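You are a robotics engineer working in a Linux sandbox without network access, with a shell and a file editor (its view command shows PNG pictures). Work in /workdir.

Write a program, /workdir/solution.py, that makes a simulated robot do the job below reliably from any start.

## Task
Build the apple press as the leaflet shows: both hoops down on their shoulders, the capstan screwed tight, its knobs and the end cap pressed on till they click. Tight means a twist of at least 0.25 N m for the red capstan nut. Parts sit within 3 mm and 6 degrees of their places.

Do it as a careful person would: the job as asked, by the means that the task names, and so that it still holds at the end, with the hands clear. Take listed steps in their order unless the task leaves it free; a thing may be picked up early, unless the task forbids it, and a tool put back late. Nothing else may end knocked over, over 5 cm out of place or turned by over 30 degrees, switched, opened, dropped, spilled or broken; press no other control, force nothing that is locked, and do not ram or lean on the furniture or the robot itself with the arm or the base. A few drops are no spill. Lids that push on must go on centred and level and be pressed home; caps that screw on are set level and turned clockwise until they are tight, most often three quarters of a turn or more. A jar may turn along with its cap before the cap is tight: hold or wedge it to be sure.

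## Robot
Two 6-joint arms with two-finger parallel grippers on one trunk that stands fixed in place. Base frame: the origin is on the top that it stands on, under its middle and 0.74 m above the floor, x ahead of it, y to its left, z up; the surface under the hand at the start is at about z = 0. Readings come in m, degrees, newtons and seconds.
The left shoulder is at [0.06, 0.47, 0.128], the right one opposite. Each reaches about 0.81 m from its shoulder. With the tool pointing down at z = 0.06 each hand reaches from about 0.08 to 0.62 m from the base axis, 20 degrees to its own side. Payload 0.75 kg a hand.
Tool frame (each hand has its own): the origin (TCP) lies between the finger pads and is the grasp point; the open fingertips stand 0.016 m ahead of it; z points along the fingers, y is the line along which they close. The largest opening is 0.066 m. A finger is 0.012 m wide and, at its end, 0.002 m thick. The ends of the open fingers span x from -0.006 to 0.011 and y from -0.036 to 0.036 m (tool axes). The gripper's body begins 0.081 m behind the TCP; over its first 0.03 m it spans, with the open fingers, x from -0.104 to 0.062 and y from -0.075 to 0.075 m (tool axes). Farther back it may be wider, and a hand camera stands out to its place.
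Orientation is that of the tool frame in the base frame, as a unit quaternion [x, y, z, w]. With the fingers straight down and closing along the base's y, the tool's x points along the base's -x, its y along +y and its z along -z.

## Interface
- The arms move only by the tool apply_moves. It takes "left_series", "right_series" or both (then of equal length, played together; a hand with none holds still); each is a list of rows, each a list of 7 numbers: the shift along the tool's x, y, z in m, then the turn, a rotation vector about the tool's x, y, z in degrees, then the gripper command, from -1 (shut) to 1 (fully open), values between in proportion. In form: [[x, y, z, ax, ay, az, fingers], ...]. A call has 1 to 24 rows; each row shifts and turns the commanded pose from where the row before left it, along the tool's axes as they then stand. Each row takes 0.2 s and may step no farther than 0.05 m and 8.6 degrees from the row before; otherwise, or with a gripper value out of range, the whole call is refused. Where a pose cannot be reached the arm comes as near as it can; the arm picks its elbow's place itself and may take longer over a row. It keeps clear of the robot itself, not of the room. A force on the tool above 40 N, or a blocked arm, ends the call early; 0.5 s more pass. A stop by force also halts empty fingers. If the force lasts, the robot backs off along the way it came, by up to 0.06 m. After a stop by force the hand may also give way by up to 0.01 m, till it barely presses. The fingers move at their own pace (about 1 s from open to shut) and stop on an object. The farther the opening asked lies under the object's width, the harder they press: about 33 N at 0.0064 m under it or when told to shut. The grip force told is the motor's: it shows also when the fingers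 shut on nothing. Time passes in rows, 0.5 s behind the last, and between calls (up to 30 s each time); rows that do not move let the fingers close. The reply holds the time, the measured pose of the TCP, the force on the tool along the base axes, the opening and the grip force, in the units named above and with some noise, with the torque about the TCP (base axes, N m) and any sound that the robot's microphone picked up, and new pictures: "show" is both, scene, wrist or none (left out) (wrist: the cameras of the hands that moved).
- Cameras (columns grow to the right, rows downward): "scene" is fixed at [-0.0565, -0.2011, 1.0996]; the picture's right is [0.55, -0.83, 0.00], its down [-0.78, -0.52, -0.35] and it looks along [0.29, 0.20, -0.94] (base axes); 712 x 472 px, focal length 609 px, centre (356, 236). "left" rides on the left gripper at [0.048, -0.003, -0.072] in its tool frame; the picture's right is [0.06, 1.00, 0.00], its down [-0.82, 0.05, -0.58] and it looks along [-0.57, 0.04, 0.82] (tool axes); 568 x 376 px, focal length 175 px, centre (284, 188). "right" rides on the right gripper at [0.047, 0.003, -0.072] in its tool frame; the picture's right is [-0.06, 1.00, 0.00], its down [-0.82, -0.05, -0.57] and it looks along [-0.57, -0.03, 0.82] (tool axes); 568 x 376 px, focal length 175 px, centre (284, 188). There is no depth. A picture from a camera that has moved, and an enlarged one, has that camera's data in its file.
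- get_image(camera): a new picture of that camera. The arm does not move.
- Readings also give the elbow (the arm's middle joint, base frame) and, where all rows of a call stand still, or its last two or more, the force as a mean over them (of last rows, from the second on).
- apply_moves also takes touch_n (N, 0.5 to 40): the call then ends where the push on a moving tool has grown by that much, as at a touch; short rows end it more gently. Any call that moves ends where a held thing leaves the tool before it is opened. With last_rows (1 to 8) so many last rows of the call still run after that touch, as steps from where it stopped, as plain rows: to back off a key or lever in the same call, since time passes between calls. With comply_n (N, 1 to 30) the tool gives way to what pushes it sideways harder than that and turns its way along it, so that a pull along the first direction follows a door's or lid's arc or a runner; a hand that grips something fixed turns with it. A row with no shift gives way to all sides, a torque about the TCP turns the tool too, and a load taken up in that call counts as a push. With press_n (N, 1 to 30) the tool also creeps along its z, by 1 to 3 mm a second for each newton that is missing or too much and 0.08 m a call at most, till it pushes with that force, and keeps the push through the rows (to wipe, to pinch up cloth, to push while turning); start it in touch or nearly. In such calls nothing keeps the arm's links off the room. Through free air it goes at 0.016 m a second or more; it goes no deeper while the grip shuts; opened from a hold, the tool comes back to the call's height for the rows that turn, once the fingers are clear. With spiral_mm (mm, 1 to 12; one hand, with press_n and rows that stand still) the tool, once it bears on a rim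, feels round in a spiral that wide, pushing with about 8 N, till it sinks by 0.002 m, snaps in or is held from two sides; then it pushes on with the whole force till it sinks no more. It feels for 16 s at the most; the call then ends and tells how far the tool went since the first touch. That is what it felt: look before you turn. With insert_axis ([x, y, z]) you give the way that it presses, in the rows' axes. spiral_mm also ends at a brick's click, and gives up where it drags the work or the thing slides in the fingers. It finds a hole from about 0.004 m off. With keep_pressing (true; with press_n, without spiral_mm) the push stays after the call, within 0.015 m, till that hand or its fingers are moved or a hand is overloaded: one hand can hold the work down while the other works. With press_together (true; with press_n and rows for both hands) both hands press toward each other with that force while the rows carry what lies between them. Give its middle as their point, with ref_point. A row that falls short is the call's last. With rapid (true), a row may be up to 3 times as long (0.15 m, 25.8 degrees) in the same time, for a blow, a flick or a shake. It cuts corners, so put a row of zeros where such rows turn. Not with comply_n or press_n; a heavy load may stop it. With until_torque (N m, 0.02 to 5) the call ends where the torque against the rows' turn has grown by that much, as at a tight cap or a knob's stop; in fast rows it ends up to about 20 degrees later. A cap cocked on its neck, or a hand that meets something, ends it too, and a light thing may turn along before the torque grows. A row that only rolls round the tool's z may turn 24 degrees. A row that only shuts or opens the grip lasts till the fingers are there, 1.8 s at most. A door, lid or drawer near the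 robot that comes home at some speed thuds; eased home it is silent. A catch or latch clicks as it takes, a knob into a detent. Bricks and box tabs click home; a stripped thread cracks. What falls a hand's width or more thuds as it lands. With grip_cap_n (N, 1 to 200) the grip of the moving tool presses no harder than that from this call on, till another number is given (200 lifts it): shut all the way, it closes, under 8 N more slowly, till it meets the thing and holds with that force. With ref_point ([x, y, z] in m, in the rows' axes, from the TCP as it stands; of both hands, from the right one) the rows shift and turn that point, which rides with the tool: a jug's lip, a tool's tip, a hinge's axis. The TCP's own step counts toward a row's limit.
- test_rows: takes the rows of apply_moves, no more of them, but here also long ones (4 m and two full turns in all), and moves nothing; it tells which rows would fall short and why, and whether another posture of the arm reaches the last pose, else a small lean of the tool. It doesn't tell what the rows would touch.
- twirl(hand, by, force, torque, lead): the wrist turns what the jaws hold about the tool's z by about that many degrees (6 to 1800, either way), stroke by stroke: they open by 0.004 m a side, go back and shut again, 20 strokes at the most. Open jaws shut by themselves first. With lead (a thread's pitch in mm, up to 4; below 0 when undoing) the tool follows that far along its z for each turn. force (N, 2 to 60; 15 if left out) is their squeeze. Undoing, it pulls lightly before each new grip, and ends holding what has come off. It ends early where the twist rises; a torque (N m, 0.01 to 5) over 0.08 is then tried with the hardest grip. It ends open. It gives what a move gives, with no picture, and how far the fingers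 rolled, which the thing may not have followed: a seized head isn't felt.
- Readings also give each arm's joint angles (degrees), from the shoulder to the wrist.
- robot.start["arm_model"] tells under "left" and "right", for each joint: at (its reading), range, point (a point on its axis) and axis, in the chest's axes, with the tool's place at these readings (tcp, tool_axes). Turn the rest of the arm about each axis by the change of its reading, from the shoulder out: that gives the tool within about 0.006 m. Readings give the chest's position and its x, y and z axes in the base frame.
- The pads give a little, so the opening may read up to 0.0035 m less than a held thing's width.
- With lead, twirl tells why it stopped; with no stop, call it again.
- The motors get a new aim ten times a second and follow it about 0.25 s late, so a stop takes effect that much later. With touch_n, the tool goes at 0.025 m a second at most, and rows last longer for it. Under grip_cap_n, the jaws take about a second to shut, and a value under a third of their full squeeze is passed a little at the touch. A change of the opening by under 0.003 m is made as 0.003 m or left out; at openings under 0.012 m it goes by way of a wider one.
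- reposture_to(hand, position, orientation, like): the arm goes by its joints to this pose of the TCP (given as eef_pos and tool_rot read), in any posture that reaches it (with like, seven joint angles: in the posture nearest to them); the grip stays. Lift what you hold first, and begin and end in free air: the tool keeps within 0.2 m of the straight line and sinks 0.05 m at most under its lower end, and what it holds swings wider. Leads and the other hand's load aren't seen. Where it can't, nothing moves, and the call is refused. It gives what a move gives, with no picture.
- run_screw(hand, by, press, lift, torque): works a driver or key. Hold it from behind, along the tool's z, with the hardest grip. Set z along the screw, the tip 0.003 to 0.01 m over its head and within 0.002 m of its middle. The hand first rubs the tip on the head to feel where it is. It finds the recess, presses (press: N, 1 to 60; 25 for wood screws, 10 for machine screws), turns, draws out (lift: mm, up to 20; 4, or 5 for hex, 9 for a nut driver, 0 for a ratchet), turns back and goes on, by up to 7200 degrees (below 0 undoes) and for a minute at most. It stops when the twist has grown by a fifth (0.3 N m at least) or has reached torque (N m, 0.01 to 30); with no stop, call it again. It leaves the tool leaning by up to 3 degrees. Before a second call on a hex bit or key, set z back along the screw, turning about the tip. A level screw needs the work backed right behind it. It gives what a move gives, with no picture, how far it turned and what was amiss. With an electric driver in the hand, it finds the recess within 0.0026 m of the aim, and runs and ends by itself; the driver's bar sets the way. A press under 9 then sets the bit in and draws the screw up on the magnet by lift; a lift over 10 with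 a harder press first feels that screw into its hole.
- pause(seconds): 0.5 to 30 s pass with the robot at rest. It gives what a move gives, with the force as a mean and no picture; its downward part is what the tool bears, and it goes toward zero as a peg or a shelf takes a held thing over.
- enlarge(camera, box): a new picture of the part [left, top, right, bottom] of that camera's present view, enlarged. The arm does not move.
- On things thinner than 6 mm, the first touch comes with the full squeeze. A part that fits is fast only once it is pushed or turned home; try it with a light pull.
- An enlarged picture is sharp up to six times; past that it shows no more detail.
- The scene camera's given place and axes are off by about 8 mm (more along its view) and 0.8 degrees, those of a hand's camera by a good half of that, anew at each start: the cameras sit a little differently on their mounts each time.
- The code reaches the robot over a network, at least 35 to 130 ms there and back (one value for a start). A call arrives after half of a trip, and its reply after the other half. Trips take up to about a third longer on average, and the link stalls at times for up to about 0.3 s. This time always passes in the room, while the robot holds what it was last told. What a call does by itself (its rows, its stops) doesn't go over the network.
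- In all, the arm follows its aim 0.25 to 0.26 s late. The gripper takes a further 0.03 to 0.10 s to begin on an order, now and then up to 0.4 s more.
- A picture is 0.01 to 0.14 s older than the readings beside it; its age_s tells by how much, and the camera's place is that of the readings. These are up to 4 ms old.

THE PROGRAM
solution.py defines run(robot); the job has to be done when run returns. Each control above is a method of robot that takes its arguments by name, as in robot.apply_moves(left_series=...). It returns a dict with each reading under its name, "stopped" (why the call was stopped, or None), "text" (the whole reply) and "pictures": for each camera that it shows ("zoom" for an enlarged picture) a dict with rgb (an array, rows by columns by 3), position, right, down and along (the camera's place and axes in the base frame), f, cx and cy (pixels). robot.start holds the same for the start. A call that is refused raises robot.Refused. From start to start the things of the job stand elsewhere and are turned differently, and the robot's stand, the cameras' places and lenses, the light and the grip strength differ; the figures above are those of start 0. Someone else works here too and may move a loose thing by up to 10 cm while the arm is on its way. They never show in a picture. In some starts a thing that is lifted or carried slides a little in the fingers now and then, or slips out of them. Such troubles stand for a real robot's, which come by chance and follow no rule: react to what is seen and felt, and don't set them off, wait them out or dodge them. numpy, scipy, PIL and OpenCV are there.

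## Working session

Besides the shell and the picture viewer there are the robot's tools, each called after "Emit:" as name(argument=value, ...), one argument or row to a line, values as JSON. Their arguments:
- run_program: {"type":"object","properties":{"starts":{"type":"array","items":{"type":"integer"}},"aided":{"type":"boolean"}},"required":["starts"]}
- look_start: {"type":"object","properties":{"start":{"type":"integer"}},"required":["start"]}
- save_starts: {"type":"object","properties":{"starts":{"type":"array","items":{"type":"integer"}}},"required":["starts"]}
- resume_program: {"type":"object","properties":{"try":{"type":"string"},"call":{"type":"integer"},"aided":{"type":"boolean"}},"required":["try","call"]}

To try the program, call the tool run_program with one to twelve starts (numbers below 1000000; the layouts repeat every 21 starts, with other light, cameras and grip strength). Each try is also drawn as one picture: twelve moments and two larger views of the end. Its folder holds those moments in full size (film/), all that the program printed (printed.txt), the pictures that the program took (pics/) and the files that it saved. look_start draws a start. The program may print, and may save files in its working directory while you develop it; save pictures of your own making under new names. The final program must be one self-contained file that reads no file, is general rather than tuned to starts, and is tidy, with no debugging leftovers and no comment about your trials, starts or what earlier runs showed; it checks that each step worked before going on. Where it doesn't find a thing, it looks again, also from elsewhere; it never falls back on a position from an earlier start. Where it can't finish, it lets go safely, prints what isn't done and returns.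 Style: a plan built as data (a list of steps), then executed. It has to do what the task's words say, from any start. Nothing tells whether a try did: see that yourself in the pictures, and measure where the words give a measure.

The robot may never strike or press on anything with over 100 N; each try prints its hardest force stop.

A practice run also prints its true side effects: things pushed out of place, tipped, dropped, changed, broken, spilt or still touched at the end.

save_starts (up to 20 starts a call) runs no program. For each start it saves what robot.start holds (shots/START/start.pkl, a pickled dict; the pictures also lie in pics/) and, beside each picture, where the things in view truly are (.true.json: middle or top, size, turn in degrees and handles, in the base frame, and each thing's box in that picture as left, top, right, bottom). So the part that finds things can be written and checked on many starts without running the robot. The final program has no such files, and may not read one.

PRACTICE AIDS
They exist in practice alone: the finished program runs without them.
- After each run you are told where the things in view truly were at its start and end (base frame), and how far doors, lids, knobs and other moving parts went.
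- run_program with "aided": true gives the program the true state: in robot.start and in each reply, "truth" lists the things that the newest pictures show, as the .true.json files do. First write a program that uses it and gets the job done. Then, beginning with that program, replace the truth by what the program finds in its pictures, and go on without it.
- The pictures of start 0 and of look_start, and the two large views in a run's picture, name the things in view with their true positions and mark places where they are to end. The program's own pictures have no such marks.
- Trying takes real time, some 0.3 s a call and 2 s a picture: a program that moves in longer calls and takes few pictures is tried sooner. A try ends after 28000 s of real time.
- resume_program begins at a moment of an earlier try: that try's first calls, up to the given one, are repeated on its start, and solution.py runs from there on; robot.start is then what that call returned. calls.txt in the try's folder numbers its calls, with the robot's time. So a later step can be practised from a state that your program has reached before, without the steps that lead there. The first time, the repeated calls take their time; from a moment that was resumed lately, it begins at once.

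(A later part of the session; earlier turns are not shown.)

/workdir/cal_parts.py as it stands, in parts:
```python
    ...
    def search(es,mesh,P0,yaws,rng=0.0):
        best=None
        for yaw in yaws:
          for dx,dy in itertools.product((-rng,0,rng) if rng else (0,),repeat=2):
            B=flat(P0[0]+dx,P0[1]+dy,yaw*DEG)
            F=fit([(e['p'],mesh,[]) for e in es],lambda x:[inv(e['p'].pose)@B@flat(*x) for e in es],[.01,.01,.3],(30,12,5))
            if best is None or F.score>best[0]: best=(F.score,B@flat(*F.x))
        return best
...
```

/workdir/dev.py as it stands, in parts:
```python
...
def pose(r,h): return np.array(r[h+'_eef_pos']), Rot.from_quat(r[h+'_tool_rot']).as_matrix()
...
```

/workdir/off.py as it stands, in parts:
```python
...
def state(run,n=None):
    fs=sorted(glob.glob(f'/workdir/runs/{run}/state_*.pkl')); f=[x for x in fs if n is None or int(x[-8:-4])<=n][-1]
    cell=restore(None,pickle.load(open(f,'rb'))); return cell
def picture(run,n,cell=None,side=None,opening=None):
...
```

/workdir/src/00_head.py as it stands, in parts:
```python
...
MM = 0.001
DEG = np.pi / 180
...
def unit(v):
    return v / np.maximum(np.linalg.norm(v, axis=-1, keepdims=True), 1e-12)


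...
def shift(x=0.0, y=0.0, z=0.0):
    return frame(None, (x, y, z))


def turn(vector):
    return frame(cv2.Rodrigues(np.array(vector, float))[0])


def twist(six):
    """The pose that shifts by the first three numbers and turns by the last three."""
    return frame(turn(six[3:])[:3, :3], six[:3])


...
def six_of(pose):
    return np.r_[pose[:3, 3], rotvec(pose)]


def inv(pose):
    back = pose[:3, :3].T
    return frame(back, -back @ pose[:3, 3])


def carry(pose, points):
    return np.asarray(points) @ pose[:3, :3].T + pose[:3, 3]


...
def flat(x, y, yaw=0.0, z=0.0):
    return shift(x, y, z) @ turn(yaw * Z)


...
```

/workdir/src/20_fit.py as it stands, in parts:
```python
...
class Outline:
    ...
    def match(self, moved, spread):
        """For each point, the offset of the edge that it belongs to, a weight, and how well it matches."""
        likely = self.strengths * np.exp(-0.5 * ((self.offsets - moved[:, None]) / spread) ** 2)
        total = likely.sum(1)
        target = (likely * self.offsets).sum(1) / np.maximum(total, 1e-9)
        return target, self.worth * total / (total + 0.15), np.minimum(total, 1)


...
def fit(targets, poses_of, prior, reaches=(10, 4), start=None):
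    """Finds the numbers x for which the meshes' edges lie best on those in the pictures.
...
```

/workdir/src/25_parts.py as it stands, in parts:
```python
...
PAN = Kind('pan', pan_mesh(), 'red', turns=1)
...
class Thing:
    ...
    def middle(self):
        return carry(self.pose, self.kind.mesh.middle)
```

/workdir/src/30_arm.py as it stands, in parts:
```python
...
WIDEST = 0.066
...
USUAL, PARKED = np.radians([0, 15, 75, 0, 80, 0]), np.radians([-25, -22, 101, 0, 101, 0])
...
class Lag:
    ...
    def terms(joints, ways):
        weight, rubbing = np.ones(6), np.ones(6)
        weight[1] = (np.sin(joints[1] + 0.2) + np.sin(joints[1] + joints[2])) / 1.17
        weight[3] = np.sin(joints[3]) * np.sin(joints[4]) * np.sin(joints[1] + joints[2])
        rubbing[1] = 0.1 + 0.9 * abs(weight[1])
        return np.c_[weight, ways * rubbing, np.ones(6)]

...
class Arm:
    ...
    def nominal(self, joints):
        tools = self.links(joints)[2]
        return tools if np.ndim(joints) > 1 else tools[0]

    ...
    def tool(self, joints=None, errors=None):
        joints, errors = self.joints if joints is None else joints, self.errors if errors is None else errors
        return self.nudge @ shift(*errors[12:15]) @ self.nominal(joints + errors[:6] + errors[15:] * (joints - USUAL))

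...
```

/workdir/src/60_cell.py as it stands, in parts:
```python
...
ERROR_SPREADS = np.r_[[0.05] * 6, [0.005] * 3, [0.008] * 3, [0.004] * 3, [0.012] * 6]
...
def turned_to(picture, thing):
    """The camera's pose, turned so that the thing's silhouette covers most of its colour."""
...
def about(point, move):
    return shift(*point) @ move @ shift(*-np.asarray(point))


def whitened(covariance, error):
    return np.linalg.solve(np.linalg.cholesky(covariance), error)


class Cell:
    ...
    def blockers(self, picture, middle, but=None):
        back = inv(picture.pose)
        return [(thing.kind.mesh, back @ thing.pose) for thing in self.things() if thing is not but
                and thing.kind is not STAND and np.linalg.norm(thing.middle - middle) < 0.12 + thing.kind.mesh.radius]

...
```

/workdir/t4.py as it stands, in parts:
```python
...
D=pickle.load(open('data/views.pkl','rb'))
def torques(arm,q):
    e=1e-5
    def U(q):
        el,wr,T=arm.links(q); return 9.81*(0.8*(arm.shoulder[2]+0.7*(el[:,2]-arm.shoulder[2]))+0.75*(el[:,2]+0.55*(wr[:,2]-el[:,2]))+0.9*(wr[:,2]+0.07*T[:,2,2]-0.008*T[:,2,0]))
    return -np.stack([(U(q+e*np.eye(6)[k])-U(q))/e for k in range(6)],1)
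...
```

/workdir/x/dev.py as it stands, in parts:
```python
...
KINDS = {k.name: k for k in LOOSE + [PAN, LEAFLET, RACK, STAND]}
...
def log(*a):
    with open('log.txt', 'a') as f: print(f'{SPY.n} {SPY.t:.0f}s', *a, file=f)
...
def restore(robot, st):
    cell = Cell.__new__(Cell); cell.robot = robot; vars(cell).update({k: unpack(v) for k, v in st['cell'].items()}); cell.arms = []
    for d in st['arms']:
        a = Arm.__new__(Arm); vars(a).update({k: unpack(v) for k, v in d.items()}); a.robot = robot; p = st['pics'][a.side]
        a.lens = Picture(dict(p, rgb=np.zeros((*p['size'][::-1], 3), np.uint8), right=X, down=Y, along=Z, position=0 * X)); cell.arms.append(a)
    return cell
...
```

```bash
cd /workdir && cat > t6.py <<'E'
from off import *
import re
V={}
for run in ('020_start0','020_start3','020_start2','020_start5'):
    side=None; V[run]=[]; op=WIDEST; begun=False
    for l in open(f'runs/{run}/log.txt'):
        begun|='begun' in l
        m=re.search(r'apply (l|r) .* o=([\d.]+)',l)
        if m: side={'l':'left','r':'right'}[m[1]]; op=float(m[2])*MM
        m=re.match(r'(\d+) \d+s sight (.*?) 0\.',l) or re.match(r"(\d+) \d+s review: lost \[\('(drain plate)'",l)
        if m and begun:
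            n=int(m[1]); cell=state(run,n); kind=KINDS[m[2]]
            if kind is not PAN:
                for a in cell.arms: a.load=None
            p=picture(run,n,cell,side,op); arm=cell.arms[side=='right']
            th=cell.pan if kind is PAN else min((t for t in cell.loose if t.kind is kind),key=lambda t:np.linalg.norm(t.middle-arm.tool()[:3,3]))
            seen=inv(p.pose)@th.pose; best=None
            for dz in (-.008,0,.008):
                s0=inv(turned_to(p,th) if kind is not PAN else p.pose)@th.pose; s0=shift(*unit(s0[:3,3])*dz)@s0
                f=fit([(p,kind.mesh,p.covers+cell.blockers(p,th.middle,th))],lambda x:[s0@about(kind.mesh.middle,twist(x))],[.006]*3+[.04]*3,(30,14,6,3))
                if best is None or f.score>best[0].score: best=f,s0
            f,s0=best; pose=s0@about(kind.mesh.middle,twist(f.x)); V[run].append((side=='right',kind.name,arm.joints,pose,f.covariance,f.score,th.pose[2,3]))
            w=p.pose@pose; print(run,n,side,kind.name,round(f.score,2),(arm.joints/DEG).round(),'z %.1f'%((carry(w,kind.mesh.middle)[2]-th.middle[2])/MM),w[:2,2]/DEG,np.sqrt(np.diag(f.covariance))/np.r_[[MM]*3,[DEG]*3])
pickle.dump(V,open('data/valid.pkl','wb'))
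E
python3 t6.py | cut -c1-170
```

```text
020_start0 91 right drain plate 0.62 [ 41.  13. 105.  -2.  51.  14.] z 1.0 [0.4  0.07] [0.06 0.06 0.16 0.23 0.22 0.81]
020_start0 98 right pan 0.73 [57. 29. 53.  1. 88. -1.] z 1.2 [-0.51 -0.91] [0.73 0.83 0.57 0.71 0.57 0.24]
020_start0 101 right pan 0.72 [57. 29. 53.  1. 87. -1.] z 1.3 [-0.54 -0.6 ] [0.72 0.81 0.54 0.7  0.56 0.24]
020_start0 117 left stave 0.75 [  50.   -3.  123.   44.   80. -123.] z 1.7 [-1.21  0.04] [0.08 0.61 0.55 0.43 0.11 0.43]
020_start0 125 left pan 0.72 [ 72.  50.  35. -33.  87.  74.] z 0.4 [ 0.45 -0.72] [0.45 0.32 0.41 0.24 0.36 0.45]
020_start0 128 left pan 0.75 [ 72.  49.  35. -33.  87.  73.] z 0.0 [ 0.42 -0.76] [0.5  0.36 0.43 0.26 0.38 0.44]
020_start0 140 left stave 0.37 [40. 27. 74.  8. 50. -7.] z 9.0 [-2.92  4.99] [0.21 1.42 1.89 1.19 0.15 0.93]
020_start0 149 left pan 0.73 [ 65.  25.  75. -24.  72.  74.] z 1.7 [0.4  0.17] [0.41 0.31 0.39 0.24 0.36 0.36]
020_start0 151 left pan 0.72 [ 65.  25.  75. -24.  72.  74.] z 1.7 [0.38 0.24] [0.41 0.32 0.4  0.25 0.37 0.35]
020_start0 165 left stave 0.64 [ 29. -42. 148.  -6.  47.  22.] z 2.9 [-0.21  0.31] [0.09 0.49 0.57 0.31 0.1  0.33]
020_start0 172 left pan 0.7 [ 47.  34.  60.  27.  65. -49.] z 0.8 [ 0.59 -0.45] [0.31 0.5  0.51 0.5  0.24 0.38]
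020_start0 174 left pan 0.72 [ 47.  34.  60.  27.  66. -49.] z 0.8 [ 0.57 -0.52] [0.3  0.46 0.46 0.45 0.24 0.34]
020_start0 188 left stave 0.56 [ 21.  -9. 123. -17.  42.  42.] z 1.4 [0.08 0.27] [0.07 0.47 0.55 0.28 0.11 0.32]
020_start0 196 left pan 0.72 [ 57.  20.  83.  25.  54. -41.] z 1.6 [-0.03 -0.28] [0.31 0.4  0.44 0.39 0.28 0.4 ]
020_start0 199 left pan 0.72 [ 56.  20.  83.  25.  54. -41.] z 1.6 [ 0.01 -0.33] [0.31 0.42 0.41 0.4  0.27 0.34]
020_start0 213 left stave 0.69 [ 79. -44. 143.  10.  74. -28.] z 3.5 [-0.1   0.77] [0.08 0.24 0.55 0.17 0.09 0.23]
020_start0 221 left pan 0.7 [ 64.  28.  65.  -4.  93. 110.] z 1.1 [-0.4   0.72] [0.28 0.15 0.29 0.12 0.22 0.3 ]
020_start0 224 left pan 0.66 [ 62.  36.  51.  -4.  97. 108.] z 0.3 [0.09 0.5 ] [0.46 0.23 0.45 0.2  0.4  0.28]
020_start0 236 left stave 0.79 [  59.   -4.  117.   26.   90. -140.] z 1.3 [-0.41  0.51] [0.07 0.46 0.56 0.29 0.1  0.32]
020_start0 244 left pan 0.72 [ 70.  30.  66. -10.  60.  31.] z 1.6 [ 0.24 -0.63] [0.39 0.29 0.86 0.25 0.5  0.7 ]
020_start0 247 left pan 0.71 [66. 27. 71. -9. 57. 28.] z 1.4 [ 0.12 -0.46] [0.63 0.36 0.56 0.24 0.51 0.73]
020_start3 90 left drain plate 0.75 [ 84.  24.  88.   1.  55. -19.] z -0.8 [ 0.23 -1.23] [0.05 0.05 0.16 0.22 0.23 0.85]
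020_start3 99 left pan 0.74 [ 57.  31.  49.  -1.  87. -13.] z -1.4 [-0.    0.25] [0.73 0.84 0.59 0.75 0.56 0.25]
020_start3 102 left pan 0.74 [ 57.  31.  50.  -1.  86. -13.] z -1.7 [0.12 0.1 ] [0.71 0.87 0.57 0.77 0.54 0.24]
020_start3 115 left stave 0.62 [84. 28. 72. -3. 46.  2.] z -3.4 [ 0.29 -0.94] [0.07 0.51 0.66 0.31 0.1  0.33]
020_start3 124 left pan 0.74 [ 66.  19.  85. -35.  65.  82.] z 0.6 [ 0.63 -0.17] [0.46 0.36 0.5  0.25 0.4  0.43]
020_start3 127 left pan 0.73 [ 66.  19.  85. -35.  65.  81.] z 0.6 [ 0.57 -0.15] [0.41 0.33 0.47 0.24 0.37 0.38]
020_start3 142 right stave 0.68 [ 95.  39.  55. -29.  76.  68.] z -3.5 [-0.37  0.01] [0.1  0.6  0.73 0.33 0.1  0.38]
020_start3 150 right pan 0.7 [ 65.  26.  74. -30.  69.  69.] z 1.0 [-0.38 -0.28] [0.39 0.31 0.44 0.26 0.36 0.36]
020_start3 153 right pan 0.72 [ 66.  26.  74. -30.  68.  69.] z 1.1 [-0.35 -0.28] [0.4  0.3  0.42 0.25 0.37 0.36]
020_start3 161 right pan 0.72 [ 66.  26.  74. -31.  67.  69.] z 0.9 [-0.36 -0.28] [0.42 0.31 0.42 0.25 0.37 0.38]
020_start3 168 right pan 0.7 [ 66.  26.  74. -31.  69.  69.] z 0.9 [-0.35 -0.26] [0.4  0.3  0.43 0.25 0.36 0.34]
020_start3 170 right pan 0.72 [ 66.  26.  74. -31.  68.  69.] z 0.8 [-0.41 -0.32] [0.41 0.32 0.42 0.26 0.37 0.33]
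020_start3 178 right pan 0.73 [ 66.  25.  75. -31.  66.  70.] z 0.8 [-0.36 -0.28] [0.41 0.3  0.43 0.24 0.37 0.37]
020_start3 190 left stave 0.64 [ 16.  -3. 118.  29.  52. -76.] z 2.5 [ 0.   -0.05] [0.07 0.48 0.59 0.31 0.1  0.32]
020_start3 197 left pan 0.7 [ 46.  26.  73.  19.  56. -47.] z -0.4 [ 0.86 -0.92] [0.34 0.51 0.49 0.48 0.26 0.37]
020_start3 200 left pan 0.7 [ 46.  27.  73.  19.  56. -47.] z -0.7 [ 0.86 -0.91] [0.34 0.51 0.49 0.49 0.26 0.38]
020_start3 213 left stave 0.7 [ 19.  23.  81.  28.  68. -84.] z -0.7 [ 0.62 -0.41] [0.07 0.48 0.63 0.29 0.1  0.33]
020_start3 221 left pan 0.74 [ 71.  24.  76. -21.  51.  39.] z -0.6 [ 0.4  -1.06] [0.37 0.25 0.7  0.24 0.42 0.42]
020_start3 224 left pan 0.72 [ 67.  22.  81. -19.  48.  34.] z -0.2 [ 0.44 -0.88] [0.53 0.3  0.57 0.28 0.47 0.44]
020_start3 238 left stave 0.74 [ 54.   7. 106.  29.  62. -89.] z 1.5 [ 0.01 -0.43] [0.07 0.42 0.54 0.26 0.09 0.31]
020_start3 246 left pan 0.74 [ 61.  12.  95.  14.  44. -33.] z 0.7 [ 0.09 -0.7 ] [0.33 0.35 0.76 0.46 0.34 0.37]
020_start3 249 left pan 0.67 [ 57.  15.  91.  17.  46. -38.] z 0.6 [ 0.21 -0.79] [0.39 0.51 0.5  0.51 0.31 0.4 ]
020_start3 265 right stave 0.77 [91. 29. 71. -8. 51. 12.] z -4.0 [-0.18  0.2 ] [0.08 0.52 0.61 0.31 0.1  0.34]
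020_start3 272 right pan 0.75 [ 71.  31.  65. -15.  58.  26.] z -0.2 [-0.31  0.24] [0.44 0.26 0.83 0.2  0.53 0.61]
020_start3 275 right pan 0.8 [ 67.  28.  70. -14.  55.  22.] z -0.1 [-0.47  0.03] [0.67 0.37 0.53 0.25 0.52 0.65]
020_start3 291 left stave 0.6 [ 13.  12.  98.  29.  65. -91.] z 1.2 [ 0.37 -0.99] [0.09 0.51 0.65 0.34 0.1  0.36]
020_start3 299 left pan 0.7 [50. 14. 91. -8. 42. 12.] z 0.8 [ 0.71 -0.31] [0.21 0.61 0.92 0.62 0.27 0.53]
020_start3 303 left pan 0.69 [ 55.  16.  90. -11.  43.  18.] z 0.6 [ 0.55 -0.1 ] [0.34 0.89 0.72 0.64 0.36 0.92]
020_start2 88 left drain plate 0.62 [ 77.  30.  82. -10.  40.  32.] z -10.3 [ 0.72 -2.57] [0.15 0.24 0.36 0.46 0.47 1.47]
020_start2 110 left drain plate 0.61 [ 76.  31.  82. -11.  39.  32.] z -10.1 [ 0.84 -2.66] [0.14 0.23 0.34 0.44 0.45 1.41]
020_start2 132 left drain plate 0.62 [ 77.  30.  82. -10.  40.  32.] z -10.1 [ 0.72 -2.53] [0.15 0.24 0.36 0.46 0.47 1.46]
020_start2 154 left drain plate 0.63 [ 76.  31.  82. -10.  40.  31.] z -10.3 [ 0.83 -2.62] [0.14 0.23 0.35 0.45 0.46 1.4 ]
020_start2 176 left drain plate 0.64 [ 76.  30.  83. -10.  39.  31.] z -10.0 [ 0.84 -2.63] [0.14 0.24 0.34 0.45 0.45 1.42]
020_start5 129 left drain plate 0.79 [84. 44. 53. -2. 80. 22.] z -6.1 [ 0.17 -0.93] [0.17 0.16 0.51 0.7  0.73 1.79]
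020_start5 153 left drain plate 0.82 [84. 44. 53. -3. 80. 21.] z -6.2 [ 0.29 -0.92] [0.17 0.16 0.51 0.7  0.72 1.8 ]
020_start5 177 left drain plate 0.83 [84. 44. 53. -3. 80. 21.] z -6.3 [ 0.26 -0.85] [0.17 0.16 0.49 0.68 0.71 1.79]
020_start5 201 left drain plate 0.81 [84. 44. 53. -3. 81. 20.] z -6.1 [ 0.26 -1.07] [0.17 0.16 0.5  0.69 0.71 1.8 ]
020_start5 225 left drain plate 0.8 [84. 44. 53. -3. 80. 18.] z -6.2 [ 0.1 -0.9] [0.17 0.16 0.51 0.7  0.74 1.8 ]
```

```bash
cd /workdir && cat > t7.py <<'E'
from t4 import *
V=pickle.load(open('data/valid.pkl','rb'))
def model(name,terms,sp,both=False,base=.004,geo=1e-6,verbose=False):
    out=[];tot=0
    for run,views in D.items():
        cell=restore(None,pickle.load(open(sorted(glob.glob(f'/workdir/runs/{run}/state_*.pkl'))[0],'rb'))); S=np.r_[ERROR_SPREADS[:12],[base]*3,geo,geo,sp]
        m0=[a.errors[6:12].copy() for a in cell.arms]; val=[v for v in V[run] if v[5]>.5]; val=[v for i,v in enumerate(val) if i==0 or np.abs(v[2]-val[i-1][2]).max()>.06]
        Q=[np.array([v[0] for v in vs]+[v[2] for v in val if v[0]==k]) for k,vs in enumerate(views)]; Tq=[torques(a,q) for a,q in zip(cell.arms,Q)]
        def res(x,raw=False):
            back=inv(cell.pan.pose@flat(*x[-3:])); P=[];R=[];Rp=[]
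            for k,a in enumerate(cell.arms):
                e=x[:-3].reshape(2,-1)[k]; q=Q[k]+e[:6]+terms(Q[k],Tq[k],e[17:])
                C=shift(*e[12:15])@about(a.shoulder,turn([e[15],e[16],0]))@a.nominal(q)@twist(e[6:12])@a.mount
                P+=[whitened(v[2],six_of(back@c@v[1])) for c,v in zip(C,views[k])]+[e/S,(e[6:12]-m0[k])/np.r_[[.0007]*3,[.004]*3]]
                for c,v in zip(C[len(views[k]):],[v for v in val if v[0]==k]):
                    w=c@v[3]; m=KINDS[v[1]].mesh.middle
                    if v[1]=='pan':
                        r=six_of(back@w); Rp.append(np.linalg.norm(r[:3])/MM); P+=[whitened(v[4]+np.diag([.4*MM]*3+[.3*DEG]*3)**2,r)]*both
                    else:
                        r=np.r_[carry(w,m)[2]-v[6]-m[2],w[:2,2]]; R.append(r[0]/MM); P+=[r/[.0007,.006,.006]]*both
            return (R,Rp) if raw else np.concatenate(P+[x[-3:]/[.02,.02,.1]])
        x0=np.concatenate([np.r_[a.errors[:12],np.zeros(5+len(sp))] for a in cell.arms]+[np.zeros(3)])
        r=least_squares(res,x0,x_scale=.01,max_nfev=12); tot+=2*r.cost; R,Rp=res(r.x,True); out.append(' '.join('%.1f'%v for v in R)+(' pan %.1f'%np.mean(Rp) if Rp else '')+' @%.0f,%.0f'%tuple((cell.pan.pose@flat(*r.x[-3:]))[:2,3]/MM))
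        if verbose:
            for k in (0,1): e=r.x[:-3].reshape(2,-1)[k]; print('    ',k,e[:6]/DEG,e[12:15]/MM,e[15:17]/DEG,e[17:]/DEG)
    print(name,round(tot),' | '.join(out))
if __name__=='__main__':
  print('true pans 346.5,-22 | 355.5,60 | 363.5,20 | 361.5,61')
  EL=[.005,.005,.03,.03,.03]
  for both in (False,True):
    model('none',lambda q,t,e:0,[],both)
    model('gain',lambda q,t,e:e*(q-USUAL),[.012]*6,both)
    model('el',lambda q,t,e:t*np.r_[0,e],EL,both)
    model('el+back',lambda q,t,e:t*np.r_[0,e[:5]]+np.tanh(t/.05)*np.r_[0,e[5:]],EL+[.01]*5,both,verbose=both)
    model('sin',lambda q,t,e:e[:6]*np.sin(q)+e[6:]*np.cos(q),[.012]*12,both)
    model('sin2',lambda q,t,e:e[:6]*np.sin(2*q)+e[6:]*np.cos(2*q),[.008]*12,both)
E
python3 t7.py
```

```text
true pans 346.5,-22 | 355.5,60 | 363.5,20 | 361.5,61
none 2053 -0.3 -0.1 -1.8 1.2 -0.5 -0.8 pan 1.1 @349,-24 | -7.6 @360,56 | -3.3 -2.5 0.6 -2.0 -0.7 -0.9 -4.1 -4.6 pan 1.7 @360,19 | -7.2 @358,57
gain 569 1.5 2.4 1.0 3.3 1.4 1.5 pan 2.6 @346,-21 | -8.0 @351,65 | 1.5 -3.1 4.3 0.7 3.3 2.8 -3.1 -3.7 pan 5.6 @355,26 | -5.7 @352,63
el 964 1.6 0.6 0.6 1.6 1.8 -0.0 pan 1.8 @346,-21 | -11.1 @352,64 | -1.7 -5.4 3.1 -1.7 1.6 0.9 -3.9 -4.4 pan 2.6 @355,25 | -8.4 @353,62
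el+back 326 1.8 0.5 0.7 1.5 2.1 0.4 pan 1.9 @345,-22 | -3.7 @353,62 | -1.0 -1.6 1.0 -0.5 0.4 0.4 -3.9 -4.3 pan 1.1 @356,22 | -4.0 @354,60
sin 255 0.9 2.4 -0.1 3.7 0.8 2.3 pan 2.0 @346,-23 | -3.6 @353,64 | -0.8 -2.5 1.7 -0.7 0.6 0.4 -3.4 -3.6 pan 3.3 @356,22 | -1.6 @353,61
sin2 321 0.5 2.5 -1.1 4.1 0.5 1.4 pan 1.3 @347,-24 | -4.6 @354,62 | -2.2 -2.3 0.6 -1.4 -0.7 -0.9 -4.0 -4.4 pan 2.6 @358,22 | -1.1 @354,61
none 2453 0.2 0.1 -1.5 1.4 -0.0 -0.6 pan 0.6 @348,-23 | -5.3 @360,56 | -2.2 -1.5 1.4 -1.0 0.2 0.0 -3.2 -3.7 pan 1.0 @360,19 | -5.7 @358,57
gain 1042 0.4 -0.2 -0.8 0.7 0.3 0.9 pan 0.7 @347,-22 | -2.7 @352,63 | -1.1 -1.8 1.2 -0.6 0.4 0.5 -2.4 -3.1 pan 1.0 @357,24 | -1.8 @353,62
el 1450 0.2 -0.3 -0.8 0.6 0.3 0.3 pan 0.6 @346,-22 | -6.3 @354,62 | -2.0 -1.5 0.7 -1.0 -0.2 -0.2 -2.9 -3.3 pan 0.7 @358,23 | -4.7 @355,61
     0 [ 2.31 -0.6   0.93 -5.33 -1.91  1.12] [-0.28 -3.33 -0.46] [ 0. -0.] [ 0.09 -0.17  0.83  0.84  0.28  0.04  0.04 -0.07 -0.06  0.2 ]
     1 [-0.05 -0.29 -0.2  -0.71  1.   -1.43] [0.33 3.39 1.8 ] [-0.  0.] [ 0.05  0.07  0.71  0.02 -0.08 -0.03 -0.01  0.01  0.1  -0.17]
     0 [ 2.67 -0.63 -0.75 -5.3  -0.7  -1.92] [-0.7  -0.64 -4.58] [-0.  0.] [ 0.   -0.13  1.46 -0.2   0.27  0.86 -0.03 -0.02  0.16  0.54]
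     1 [-1.93 -1.18 -1.22  4.71  1.64  0.5 ] [0.63 0.92 0.94] [-0.  0.] [ 0.11  0.41  0.47  0.04  0.1  -0.05 -0.05 -0.01  0.03  0.11]
     0 [-1.26 -0.5   0.12  3.51  2.96 -3.06] [ 0.1   2.5  -0.74] [-0.  0.] [ 0.05 -0.15  0.72  0.59  0.16  0.39  0.   -0.05  0.02  0.31]
     1 [ 0.5  -0.35  1.36  1.26 -0.48  1.99] [-0.19 -2.32  0.98] [0. 0.] [-0.   -0.32  0.28 -0.03 -0.09 -0.01  0.05  0.02  0.12 -0.27]
     0 [-1.06 -0.65  0.3   2.43  3.03  2.75] [ 0.43 -2.13 -2.14] [-0.  0.] [-0.03 -0.2   0.62 -0.48 -0.04  0.54  0.01 -0.06  0.16  0.13]
     1 [ 1.61  0.04 -0.45 -4.04  0.17 -0.98] [-0.29  2.07  1.03] [-0. -0.] [ 0.03  0.23  0.24 -0.51 -0.02  0.   -0.02  0.02  0.34 -0.1 ]
el+back 527 0.2 -0.1 -0.7 0.8 0.3 0.5 pan 0.6 @346,-23 | -1.7 @353,61 | -1.2 -1.2 0.5 -0.6 -0.1 0.1 -2.8 -3.2 pan 0.7 @357,22 | -1.6 @354,60
sin 472 0.3 0.6 -1.2 1.3 0.0 1.3 pan 0.6 @347,-24 | -0.4 @354,62 | -1.0 -0.3 0.1 -0.3 -0.5 -0.3 -2.1 -3.0 pan 1.0 @358,21 | -0.2 @354,61
sin2 528 0.3 1.0 -1.3 1.8 -0.0 0.9 pan 0.6 @348,-23 | -0.3 @354,61 | -1.1 0.0 -0.1 -0.3 -0.7 -0.5 -2.0 -3.0 pan 1.0 @359,20 | -0.2 @354,61
```

```bash
cd /workdir && ls && wc -l src/*
```

```text
build.py
cal.py
cal_fing.py
cal_pan.py
cal_parts.py
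data
dev.py
ed.py
kin_err.py
mont.py
o1.txt
o2.txt
off.py
old
pan_cal.pkl
pics
plot.py
prep.py
runs
shots
solution.py
src
start0
t1.py
t2.py
t3.py
t4.py
t5.py
t6.py
t7.py
t_find.py
t_ways.py
x
   90 src/00_head.py
   77 src/10_mesh.py
  178 src/20_fit.py
  151 src/25_parts.py
  212 src/30_arm.py
  188 src/40_find.py
   94 src/50_space.py
  133 src/55_ways.py
  294 src/60_cell.py
  165 src/70_hands.py
   30 src/80_plan.py
 1612 total
```

```bash
cd /workdir && cat src/00_head.py src/10_mesh.py src/20_fit.py
```

```text
"""Builds the apple press of the leaflet with two arms.

Every part is found by fitting its model to the pictures. The hand's camera then steers each
grasp and each insertion, because the arms' own readings are some degrees off.
"""
import copy
import functools
import itertools
from dataclasses import dataclass, field, replace

import cv2
import numpy as np
from scipy.ndimage import minimum_filter1d
from scipy.optimize import least_squares
from scipy.spatial import cKDTree
from scipy.spatial.transform import Rotation

cv2.setNumThreads(1)

MM = 0.001
DEG = np.pi / 180
X, Y, Z = np.eye(3)


# ---------------------------------------------------------------- poses (4 x 4 matrices)

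def unit(v):
    return v / np.maximum(np.linalg.norm(v, axis=-1, keepdims=True), 1e-12)


def frame(rotation=None, position=(0, 0, 0)):
    pose = np.eye(4)
    if rotation is not None:
        pose[:3, :3] = rotation
    pose[:3, 3] = position
    return pose


def shift(x=0.0, y=0.0, z=0.0):
    return frame(None, (x, y, z))


def turn(vector):
    return frame(cv2.Rodrigues(np.array(vector, float))[0])


def twist(six):
    """The pose that shifts by the first three numbers and turns by the last three."""
    return frame(turn(six[3:])[:3, :3], six[:3])


def rotvec(pose):
    return Rotation.from_matrix(pose[:3, :3]).as_rotvec()


def six_of(pose):
    return np.r_[pose[:3, 3], rotvec(pose)]


def inv(pose):
    back = pose[:3, :3].T
    return frame(back, -back @ pose[:3, 3])


def carry(pose, points):
    return np.asarray(points) @ pose[:3, :3].T + pose[:3, 3]


def yaw_of(pose):
    return np.arctan2(pose[1, 0], pose[0, 0])


def wrap(angle, period=2 * np.pi):
    return (angle + period / 2) % period - period / 2


def flat(x, y, yaw=0.0, z=0.0):
    return shift(x, y, z) @ turn(yaw * Z)


def turn_onto(a, b):
    """The smallest turn that takes direction a to direction b."""
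    axis = np.cross(a, b)
    return turn(unit(axis) * np.arctan2(np.linalg.norm(axis), np.dot(a, b)))


def between(a, b, share):
    """The pose that lies this share of the way from a to b."""
    return a @ twist(share * six_of(inv(a) @ b))


# ---------------------------------------------------------------- shapes

COLOURS = {'table': (130, 150, 130), 'red': (185, 55, 55), 'oak': (190, 135, 75), 'beech': (235, 180, 115),
           'walnut': (125, 68, 38), 'ply': (155, 98, 55), 'steel': (160, 168, 188), 'black': (34, 34, 37),
           'brass': (180, 150, 50), 'paper': (250, 245, 230)}


class Mesh:
    """Closed triangle surfaces, each lofted through rings of points (given in mm)."""

    def __init__(self, *solids):
        points, faces, colours, self.spans = [], [], [], []
        count = 0
        for rings, hollow, colour in solids:
            rings = np.asarray(rings, float) * MM
            k, n = rings.shape[:2]
            index = np.arange(k * n).reshape(k, n)
            a, b = (index, np.roll(index, -1, 0)) if hollow else (index[:-1], index[1:])
            a2, b2 = np.roll(a, -1, 1), np.roll(b, -1, 1)
            tris = [np.stack([a, a2, b2], -1).reshape(-1, 3), np.stack([a, b2, b], -1).reshape(-1, 3)]
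            if not hollow:
                for ring in (index[0][::-1], index[-1]):
                    tris.append(np.stack([np.full(n - 2, ring[0]), ring[1:-1], ring[2:]], -1))
            tris, corners = np.vstack(tris), rings.reshape(-1, 3)
            if np.linalg.det(corners[tris]).sum() < 0:
                tris = tris[:, ::-1]
            points.append(corners)
            faces.append(tris + count)
            colours += [COLOURS[colour]] * len(tris)
            self.spans.append(slice(count, count + k * n))
            count += k * n
        self.points, self.faces, self.colours = np.vstack(points), np.vstack(faces), np.array(colours, float)
        corners = self.points[self.faces]
        self.normals = unit(np.cross(corners[:, 1] - corners[:, 0], corners[:, 2] - corners[:, 0]))
        sides = np.stack([self.faces, np.roll(self.faces, -1, 1)], -1).reshape(-1, 2)
        order = np.argsort(sides.min(1) * count + sides.max(1), kind='stable')
        self.edges = sides[order[::2]]
        self.wings = np.stack([order[::2], order[1::2]], -1) // 3
        first, second = self.normals[self.wings[:, 0]], self.normals[self.wings[:, 1]]
        self.sharp = (first * second).sum(1) < np.cos(32 * DEG)
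        self.middle = (self.points.min(0) + self.points.max(0)) / 2
        self.radius = np.linalg.norm(self.points - self.middle, axis=1).max()

    def skin(self, spacing):
        """Points all over the surface, about this far apart."""
        corners = self.points[self.faces]
        spots = []
        for triangle in corners:
            lengths = np.linalg.norm(triangle - np.roll(triangle, 1, 0), axis=1)
            a, b, c = np.roll(triangle, -lengths.argmin() - 1, 0)
            u, v = np.meshgrid(*(np.linspace(0, 1, int(1.5 * size / spacing) + 2) for size in (lengths.max(), lengths.min())))
            spots.append(a + u.reshape(-1, 1) * (b - a + v.reshape(-1, 1) * (c - b)))
        spots = np.vstack([self.points, *spots])
        return spots[np.unique(np.floor(spots / spacing) @ [1, 1e3, 1e6], return_index=True)[1]]


def lathe(colour, profile, hollow=False, pose=None, sides=32):
    """A solid of revolution about z from a profile of (radius, height) pairs."""
    angles = np.arange(sides) * 2 * np.pi / sides
    grow = 1 + (np.pi / sides) ** 2 / 3
    rings = np.array([np.c_[grow * r * np.cos(angles), grow * r * np.sin(angles), np.full(sides, z)] for r, z in profile])
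    return (rings if pose is None else carry(pose, rings)), hollow, colour


def tube(colour, inner, outer, low, high, sides=32):
    return lathe(colour, [(inner, low), (outer, low), (outer, high), (inner, high)], True, sides=sides)


def prism(colour, outline, low, high, pose=None):
    rings = np.array([[(x, y, z) for x, y in outline] for z in (low, high)])
    return (rings if pose is None else carry(pose, rings)), False, colour


def box(colour, xs, ys, zs, pose=None):
    return prism(colour, [(xs[0], ys[0]), (xs[1], ys[0]), (xs[1], ys[1]), (xs[0], ys[1])], *zs, pose)


# ---------------------------------------------------------------- pictures and model fitting

class Picture:
    """A camera picture; pose is the camera's frame (right, down, along) in the base frame."""

    def __init__(self, data):
        self.rgb = np.asarray(data['rgb'])
        self.smooth = cv2.GaussianBlur(self.rgb.astype(np.float32), (0, 0), 0.7)
        self.f, self.centre = data['f'], np.array([data['cx'], data['cy']]) - 0.5
        self.size = np.array(self.rgb.shape[1::-1])
        u, _, vt = np.linalg.svd(np.c_[data['right'], data['down'], data['along']])
        self.told = frame(u @ vt, data['position'])
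        self.pose = self.told
        self.covers = []        # the robot's own meshes in view, with their poses in the camera's frame

    def shrunk(self, scale):
        small = copy.copy(self)
        small.smooth = cv2.resize(self.smooth, None, fx=scale, fy=scale, interpolation=cv2.INTER_AREA)
        small.f, small.centre = self.f * scale, (self.centre + 0.5) * scale - 0.5
        small.size = np.array(small.smooth.shape[1::-1])
        return small

    def pixels(self, points):
        """Where points of the camera's frame show."""
        return self.centre + self.f * points[..., :2] / np.maximum(points[..., 2:], 1e-3)

    def project(self, points):
        return self.pixels(carry(inv(self.pose), points))

    def inside(self, pixels, margin=0):
        return ((pixels >= margin) & (pixels <= self.size - 1 - margin)).all(-1)

    def on_plane(self, pixels, height=0.0):
        """The points at this height that show at the pixels."""
        rays = (np.asarray(pixels, float) - self.centre) / self.f @ self.pose[:3, :2].T + self.pose[:3, 2]
        return self.pose[:3, 3] + rays * (height - self.pose[2, 3]) / np.minimum(rays[..., 2:], -1e-3)

    def sample(self, image, pixels):
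        where = pixels.astype(np.float32)
        return cv2.remap(image, where[..., 0], where[..., 1], cv2.INTER_LINEAR, borderMode=cv2.BORDER_REPLICATE)


def facets(picture, mesh, pose):
    """A mesh's corners in the camera's frame, which faces are turned to it, and their shaded colours."""
    points = carry(pose, mesh.points)
    normals = mesh.normals @ pose[:3, :3].T
    front = (normals * points[mesh.faces[:, 0]]).sum(1) < 0
    return points, front, mesh.colours * (0.62 + 0.38 * normals @ picture.pose[2, :3])[:, None]


def depths_behind(rays, triangles):
    """For each ray and triangle, the depth at which they meet (infinite where they don't)."""
    weights = np.cross(np.roll(triangles, -1, 1), np.roll(triangles, -2, 1))
    weights /= np.minimum((weights[:, 0] * triangles[:, 0]).sum(1), -1e-18)[:, None, None]
    a, b, c = (rays.astype(np.float32) @ weights[:, k].T.astype(np.float32) for k in range(3))
    hit = (a >= 0) & (b >= 0) & (c >= 0)
    depths = np.full(a.shape, np.inf, np.float32)
    depths[hit] = 1 / np.maximum(a[hit] + b[hit] + c[hit], 1e-9)
    return depths


class Outline:
    """Points on the visible edges of a mesh, with the picture's edges that lie near each."""

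    def __init__(self, picture, mesh, pose, blockers, reach, most=500):
        self.picture = picture
        points, front, shades = facets(picture, mesh, pose)
        seen = front[mesh.wings]
        chosen = np.flatnonzero(((seen[:, 0] != seen[:, 1]) | (mesh.sharp & seen[:, 0]))
                                & (points[mesh.edges, 2].min(1) > 0.005))
        ends = picture.pixels(points[mesh.edges[chosen]])
        lengths = np.minimum(np.linalg.norm(ends[:, 1] - ends[:, 0], axis=1), 600)
        total = np.cumsum(lengths)
        marks = np.arange(1.0, lengths.sum(), max(2.5, lengths.sum() / (1.6 * most)))
        which = np.searchsorted(total, marks)
        edge, share = chosen[which], (1 - (total[which] - marks) / lengths[which])[:, None]
        spots = points[mesh.edges[edge, 0]] * (1 - share) + points[mesh.edges[edge, 1]] * share
        pixels = picture.pixels(spots)
        along = unit(ends[which, 1] - ends[which, 0])
        keep = picture.inside(pixels, 3)
        edge, share, spots, pixels, along = (v[keep] for v in (edge, share, spots, pixels, along))

        triangles, colours = [points[mesh.faces[front]]], [shades[front]]
        for other, other_pose in blockers:
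            corners, facing, tones = facets(picture, other, other_pose)
            triangles.append(corners[other.faces[facing]])
            colours.append(tones[facing])
        triangles, colours = np.vstack(triangles), np.vstack(colours)
        corners = picture.pixels(triangles)
        near = (corners.max(1) >= pixels.min(0, initial=1e9)).all(1) & (corners.min(1) <= pixels.max(0, initial=-1e9)).all(1)
        near[0] = True
        gaps = depths_behind(spots / spots[:, 2:], triangles[near]) - spots[:, 2:].astype(np.float32)
        keep = gaps.min(1) > -0.7 * MM
        gaps[gaps < 0.7 * MM] = np.inf
        behind = np.where(np.isfinite(gaps.min(1))[:, None], colours[near][gaps.argmin(1)], COLOURS['table'])
        wings = mesh.wings[edge]
        left, right = (np.where(front[wings[:, k]][:, None], shades[wings[:, k]], behind) for k in (0, 1))
        expected = np.where((front[wings[:, 0]] | front[wings[:, 1]])[:, None], right - left, 0)[keep]

        self.ends, self.share = mesh.edges[edge[keep]], share[keep]
        self.points = mesh.points[self.ends[:, 0]] * (1 - self.share) + mesh.points[self.ends[:, 1]] * self.share
        self.pixels, along = pixels[keep], along[keep]
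        self.across = np.c_[-along[:, 1], along[:, 0]]
        self.worth = np.clip(np.linalg.norm(expected, axis=1) / 60, 0.15, 1)
        self.offsets, self.strengths = self._edges(along, expected, int(reach))

    def _edges(self, along, expected, reach, count=5):
        """The strongest steps of colour across each edge point; those that go the wrong way count little."""
        if not len(self.pixels):
            return np.zeros((0, count)), np.zeros((0, count))
        steps = np.arange(-reach - 2, reach + 3)
        line = self.pixels[:, None] + steps[:, None] * self.across[:, None]
        profile = sum(self.picture.sample(self.picture.smooth, line + k * along[:, None]) for k in (-1.2, 0, 1.2)) / 3
        slope = profile[:, 2:] - profile[:, :-2]
        size = np.linalg.norm(slope, axis=2)
        a, b, c = size[:, :-2], size[:, 1:-1], size[:, 2:]
        agrees = (unit(slope[:, 1:-1]) * unit(expected)[:, None]).sum(2)
        contrast = b / (40 + profile[:, 2:-2].mean(2))
        strength = contrast ** 2 / (contrast ** 2 + 0.12 ** 2) * (b >= a) * (b > c)
        strength *= 1 - self.worth[:, None] * np.clip(0.55 - agrees, 0, 0.85)
        offset = steps[2:-2] + 0.5 * (a - c) / np.minimum(a - 2 * b + c, -1e-6)
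        best = np.argsort(-strength, axis=1)[:, :count]
        return np.take_along_axis(np.clip(offset, -reach - 1, reach + 1), best, 1), np.take_along_axis(strength, best, 1)

    def moved(self, pose):
        """How far each point lies across its edge from where it was, with the mesh at this pose."""
        return ((self.picture.pixels(carry(pose, self.points)) - self.pixels) * self.across).sum(1)

    def match(self, moved, spread):
        """For each point, the offset of the edge that it belongs to, a weight, and how well it matches."""
        likely = self.strengths * np.exp(-0.5 * ((self.offsets - moved[:, None]) / spread) ** 2)
        total = likely.sum(1)
        target = (likely * self.offsets).sum(1) / np.maximum(total, 1e-9)
        return target, self.worth * total / (total + 0.15), np.minimum(total, 1)


@dataclass
class Fit:
    x: np.ndarray
    covariance: np.ndarray
    scores: list
    counts: list

    @property
    def score(self):
        return np.dot(self.scores, self.counts) / max(sum(self.counts), 1)


def fit(targets, poses_of, prior, reaches=(10, 4), start=None):
    """Finds the numbers x for which the meshes' edges lie best on those in the pictures.

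    targets are (picture, mesh, blockers); poses_of(x) gives each mesh's pose in its camera's frame.
    prior holds the spreads (or the covariance) of x about zero; reaches are the search widths in pixels.
    """
    prior = np.asarray(prior, float)
    firmness = np.linalg.inv(np.diag(prior ** 2) if prior.ndim == 1 else prior)
    x = np.zeros(len(prior)) if start is None else np.array(start, float)
    for reach in reaches:
        outlines = [Outline(picture, mesh, pose, blockers, reach)
                    for (picture, mesh, blockers), pose in zip(targets, poses_of(x))]

        def moved(values):
            return [outline.moved(pose) for outline, pose in zip(outlines, poses_of(values))]

        slopes = np.stack([np.concatenate(moved(x + 1e-5 * e)) for e in np.eye(len(x))], 1) / 1e-5
        for spread in np.geomspace(reach / 2, max(0.8, reach / 8), 9):
            now = moved(x)
            matches = [outline.match(offsets, spread) for outline, offsets in zip(outlines, now)]
            target, weight, _ = (np.concatenate(v) for v in zip(*matches))
            weighted = slopes.T * weight / (2.0 + spread) ** 2
            information = weighted @ slopes + firmness
            x = x + np.linalg.solve(information, weighted @ (target - np.concatenate(now)) - firmness @ x)
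    counts = [outline.worth.sum() for outline in outlines]
    scores = [outline.match(offsets, 1.2)[2] @ outline.worth / max(count, 1e-9)
              for outline, offsets, count in zip(outlines, moved(x), counts)]
    return Fit(x, np.linalg.inv(information), scores, counts)
```

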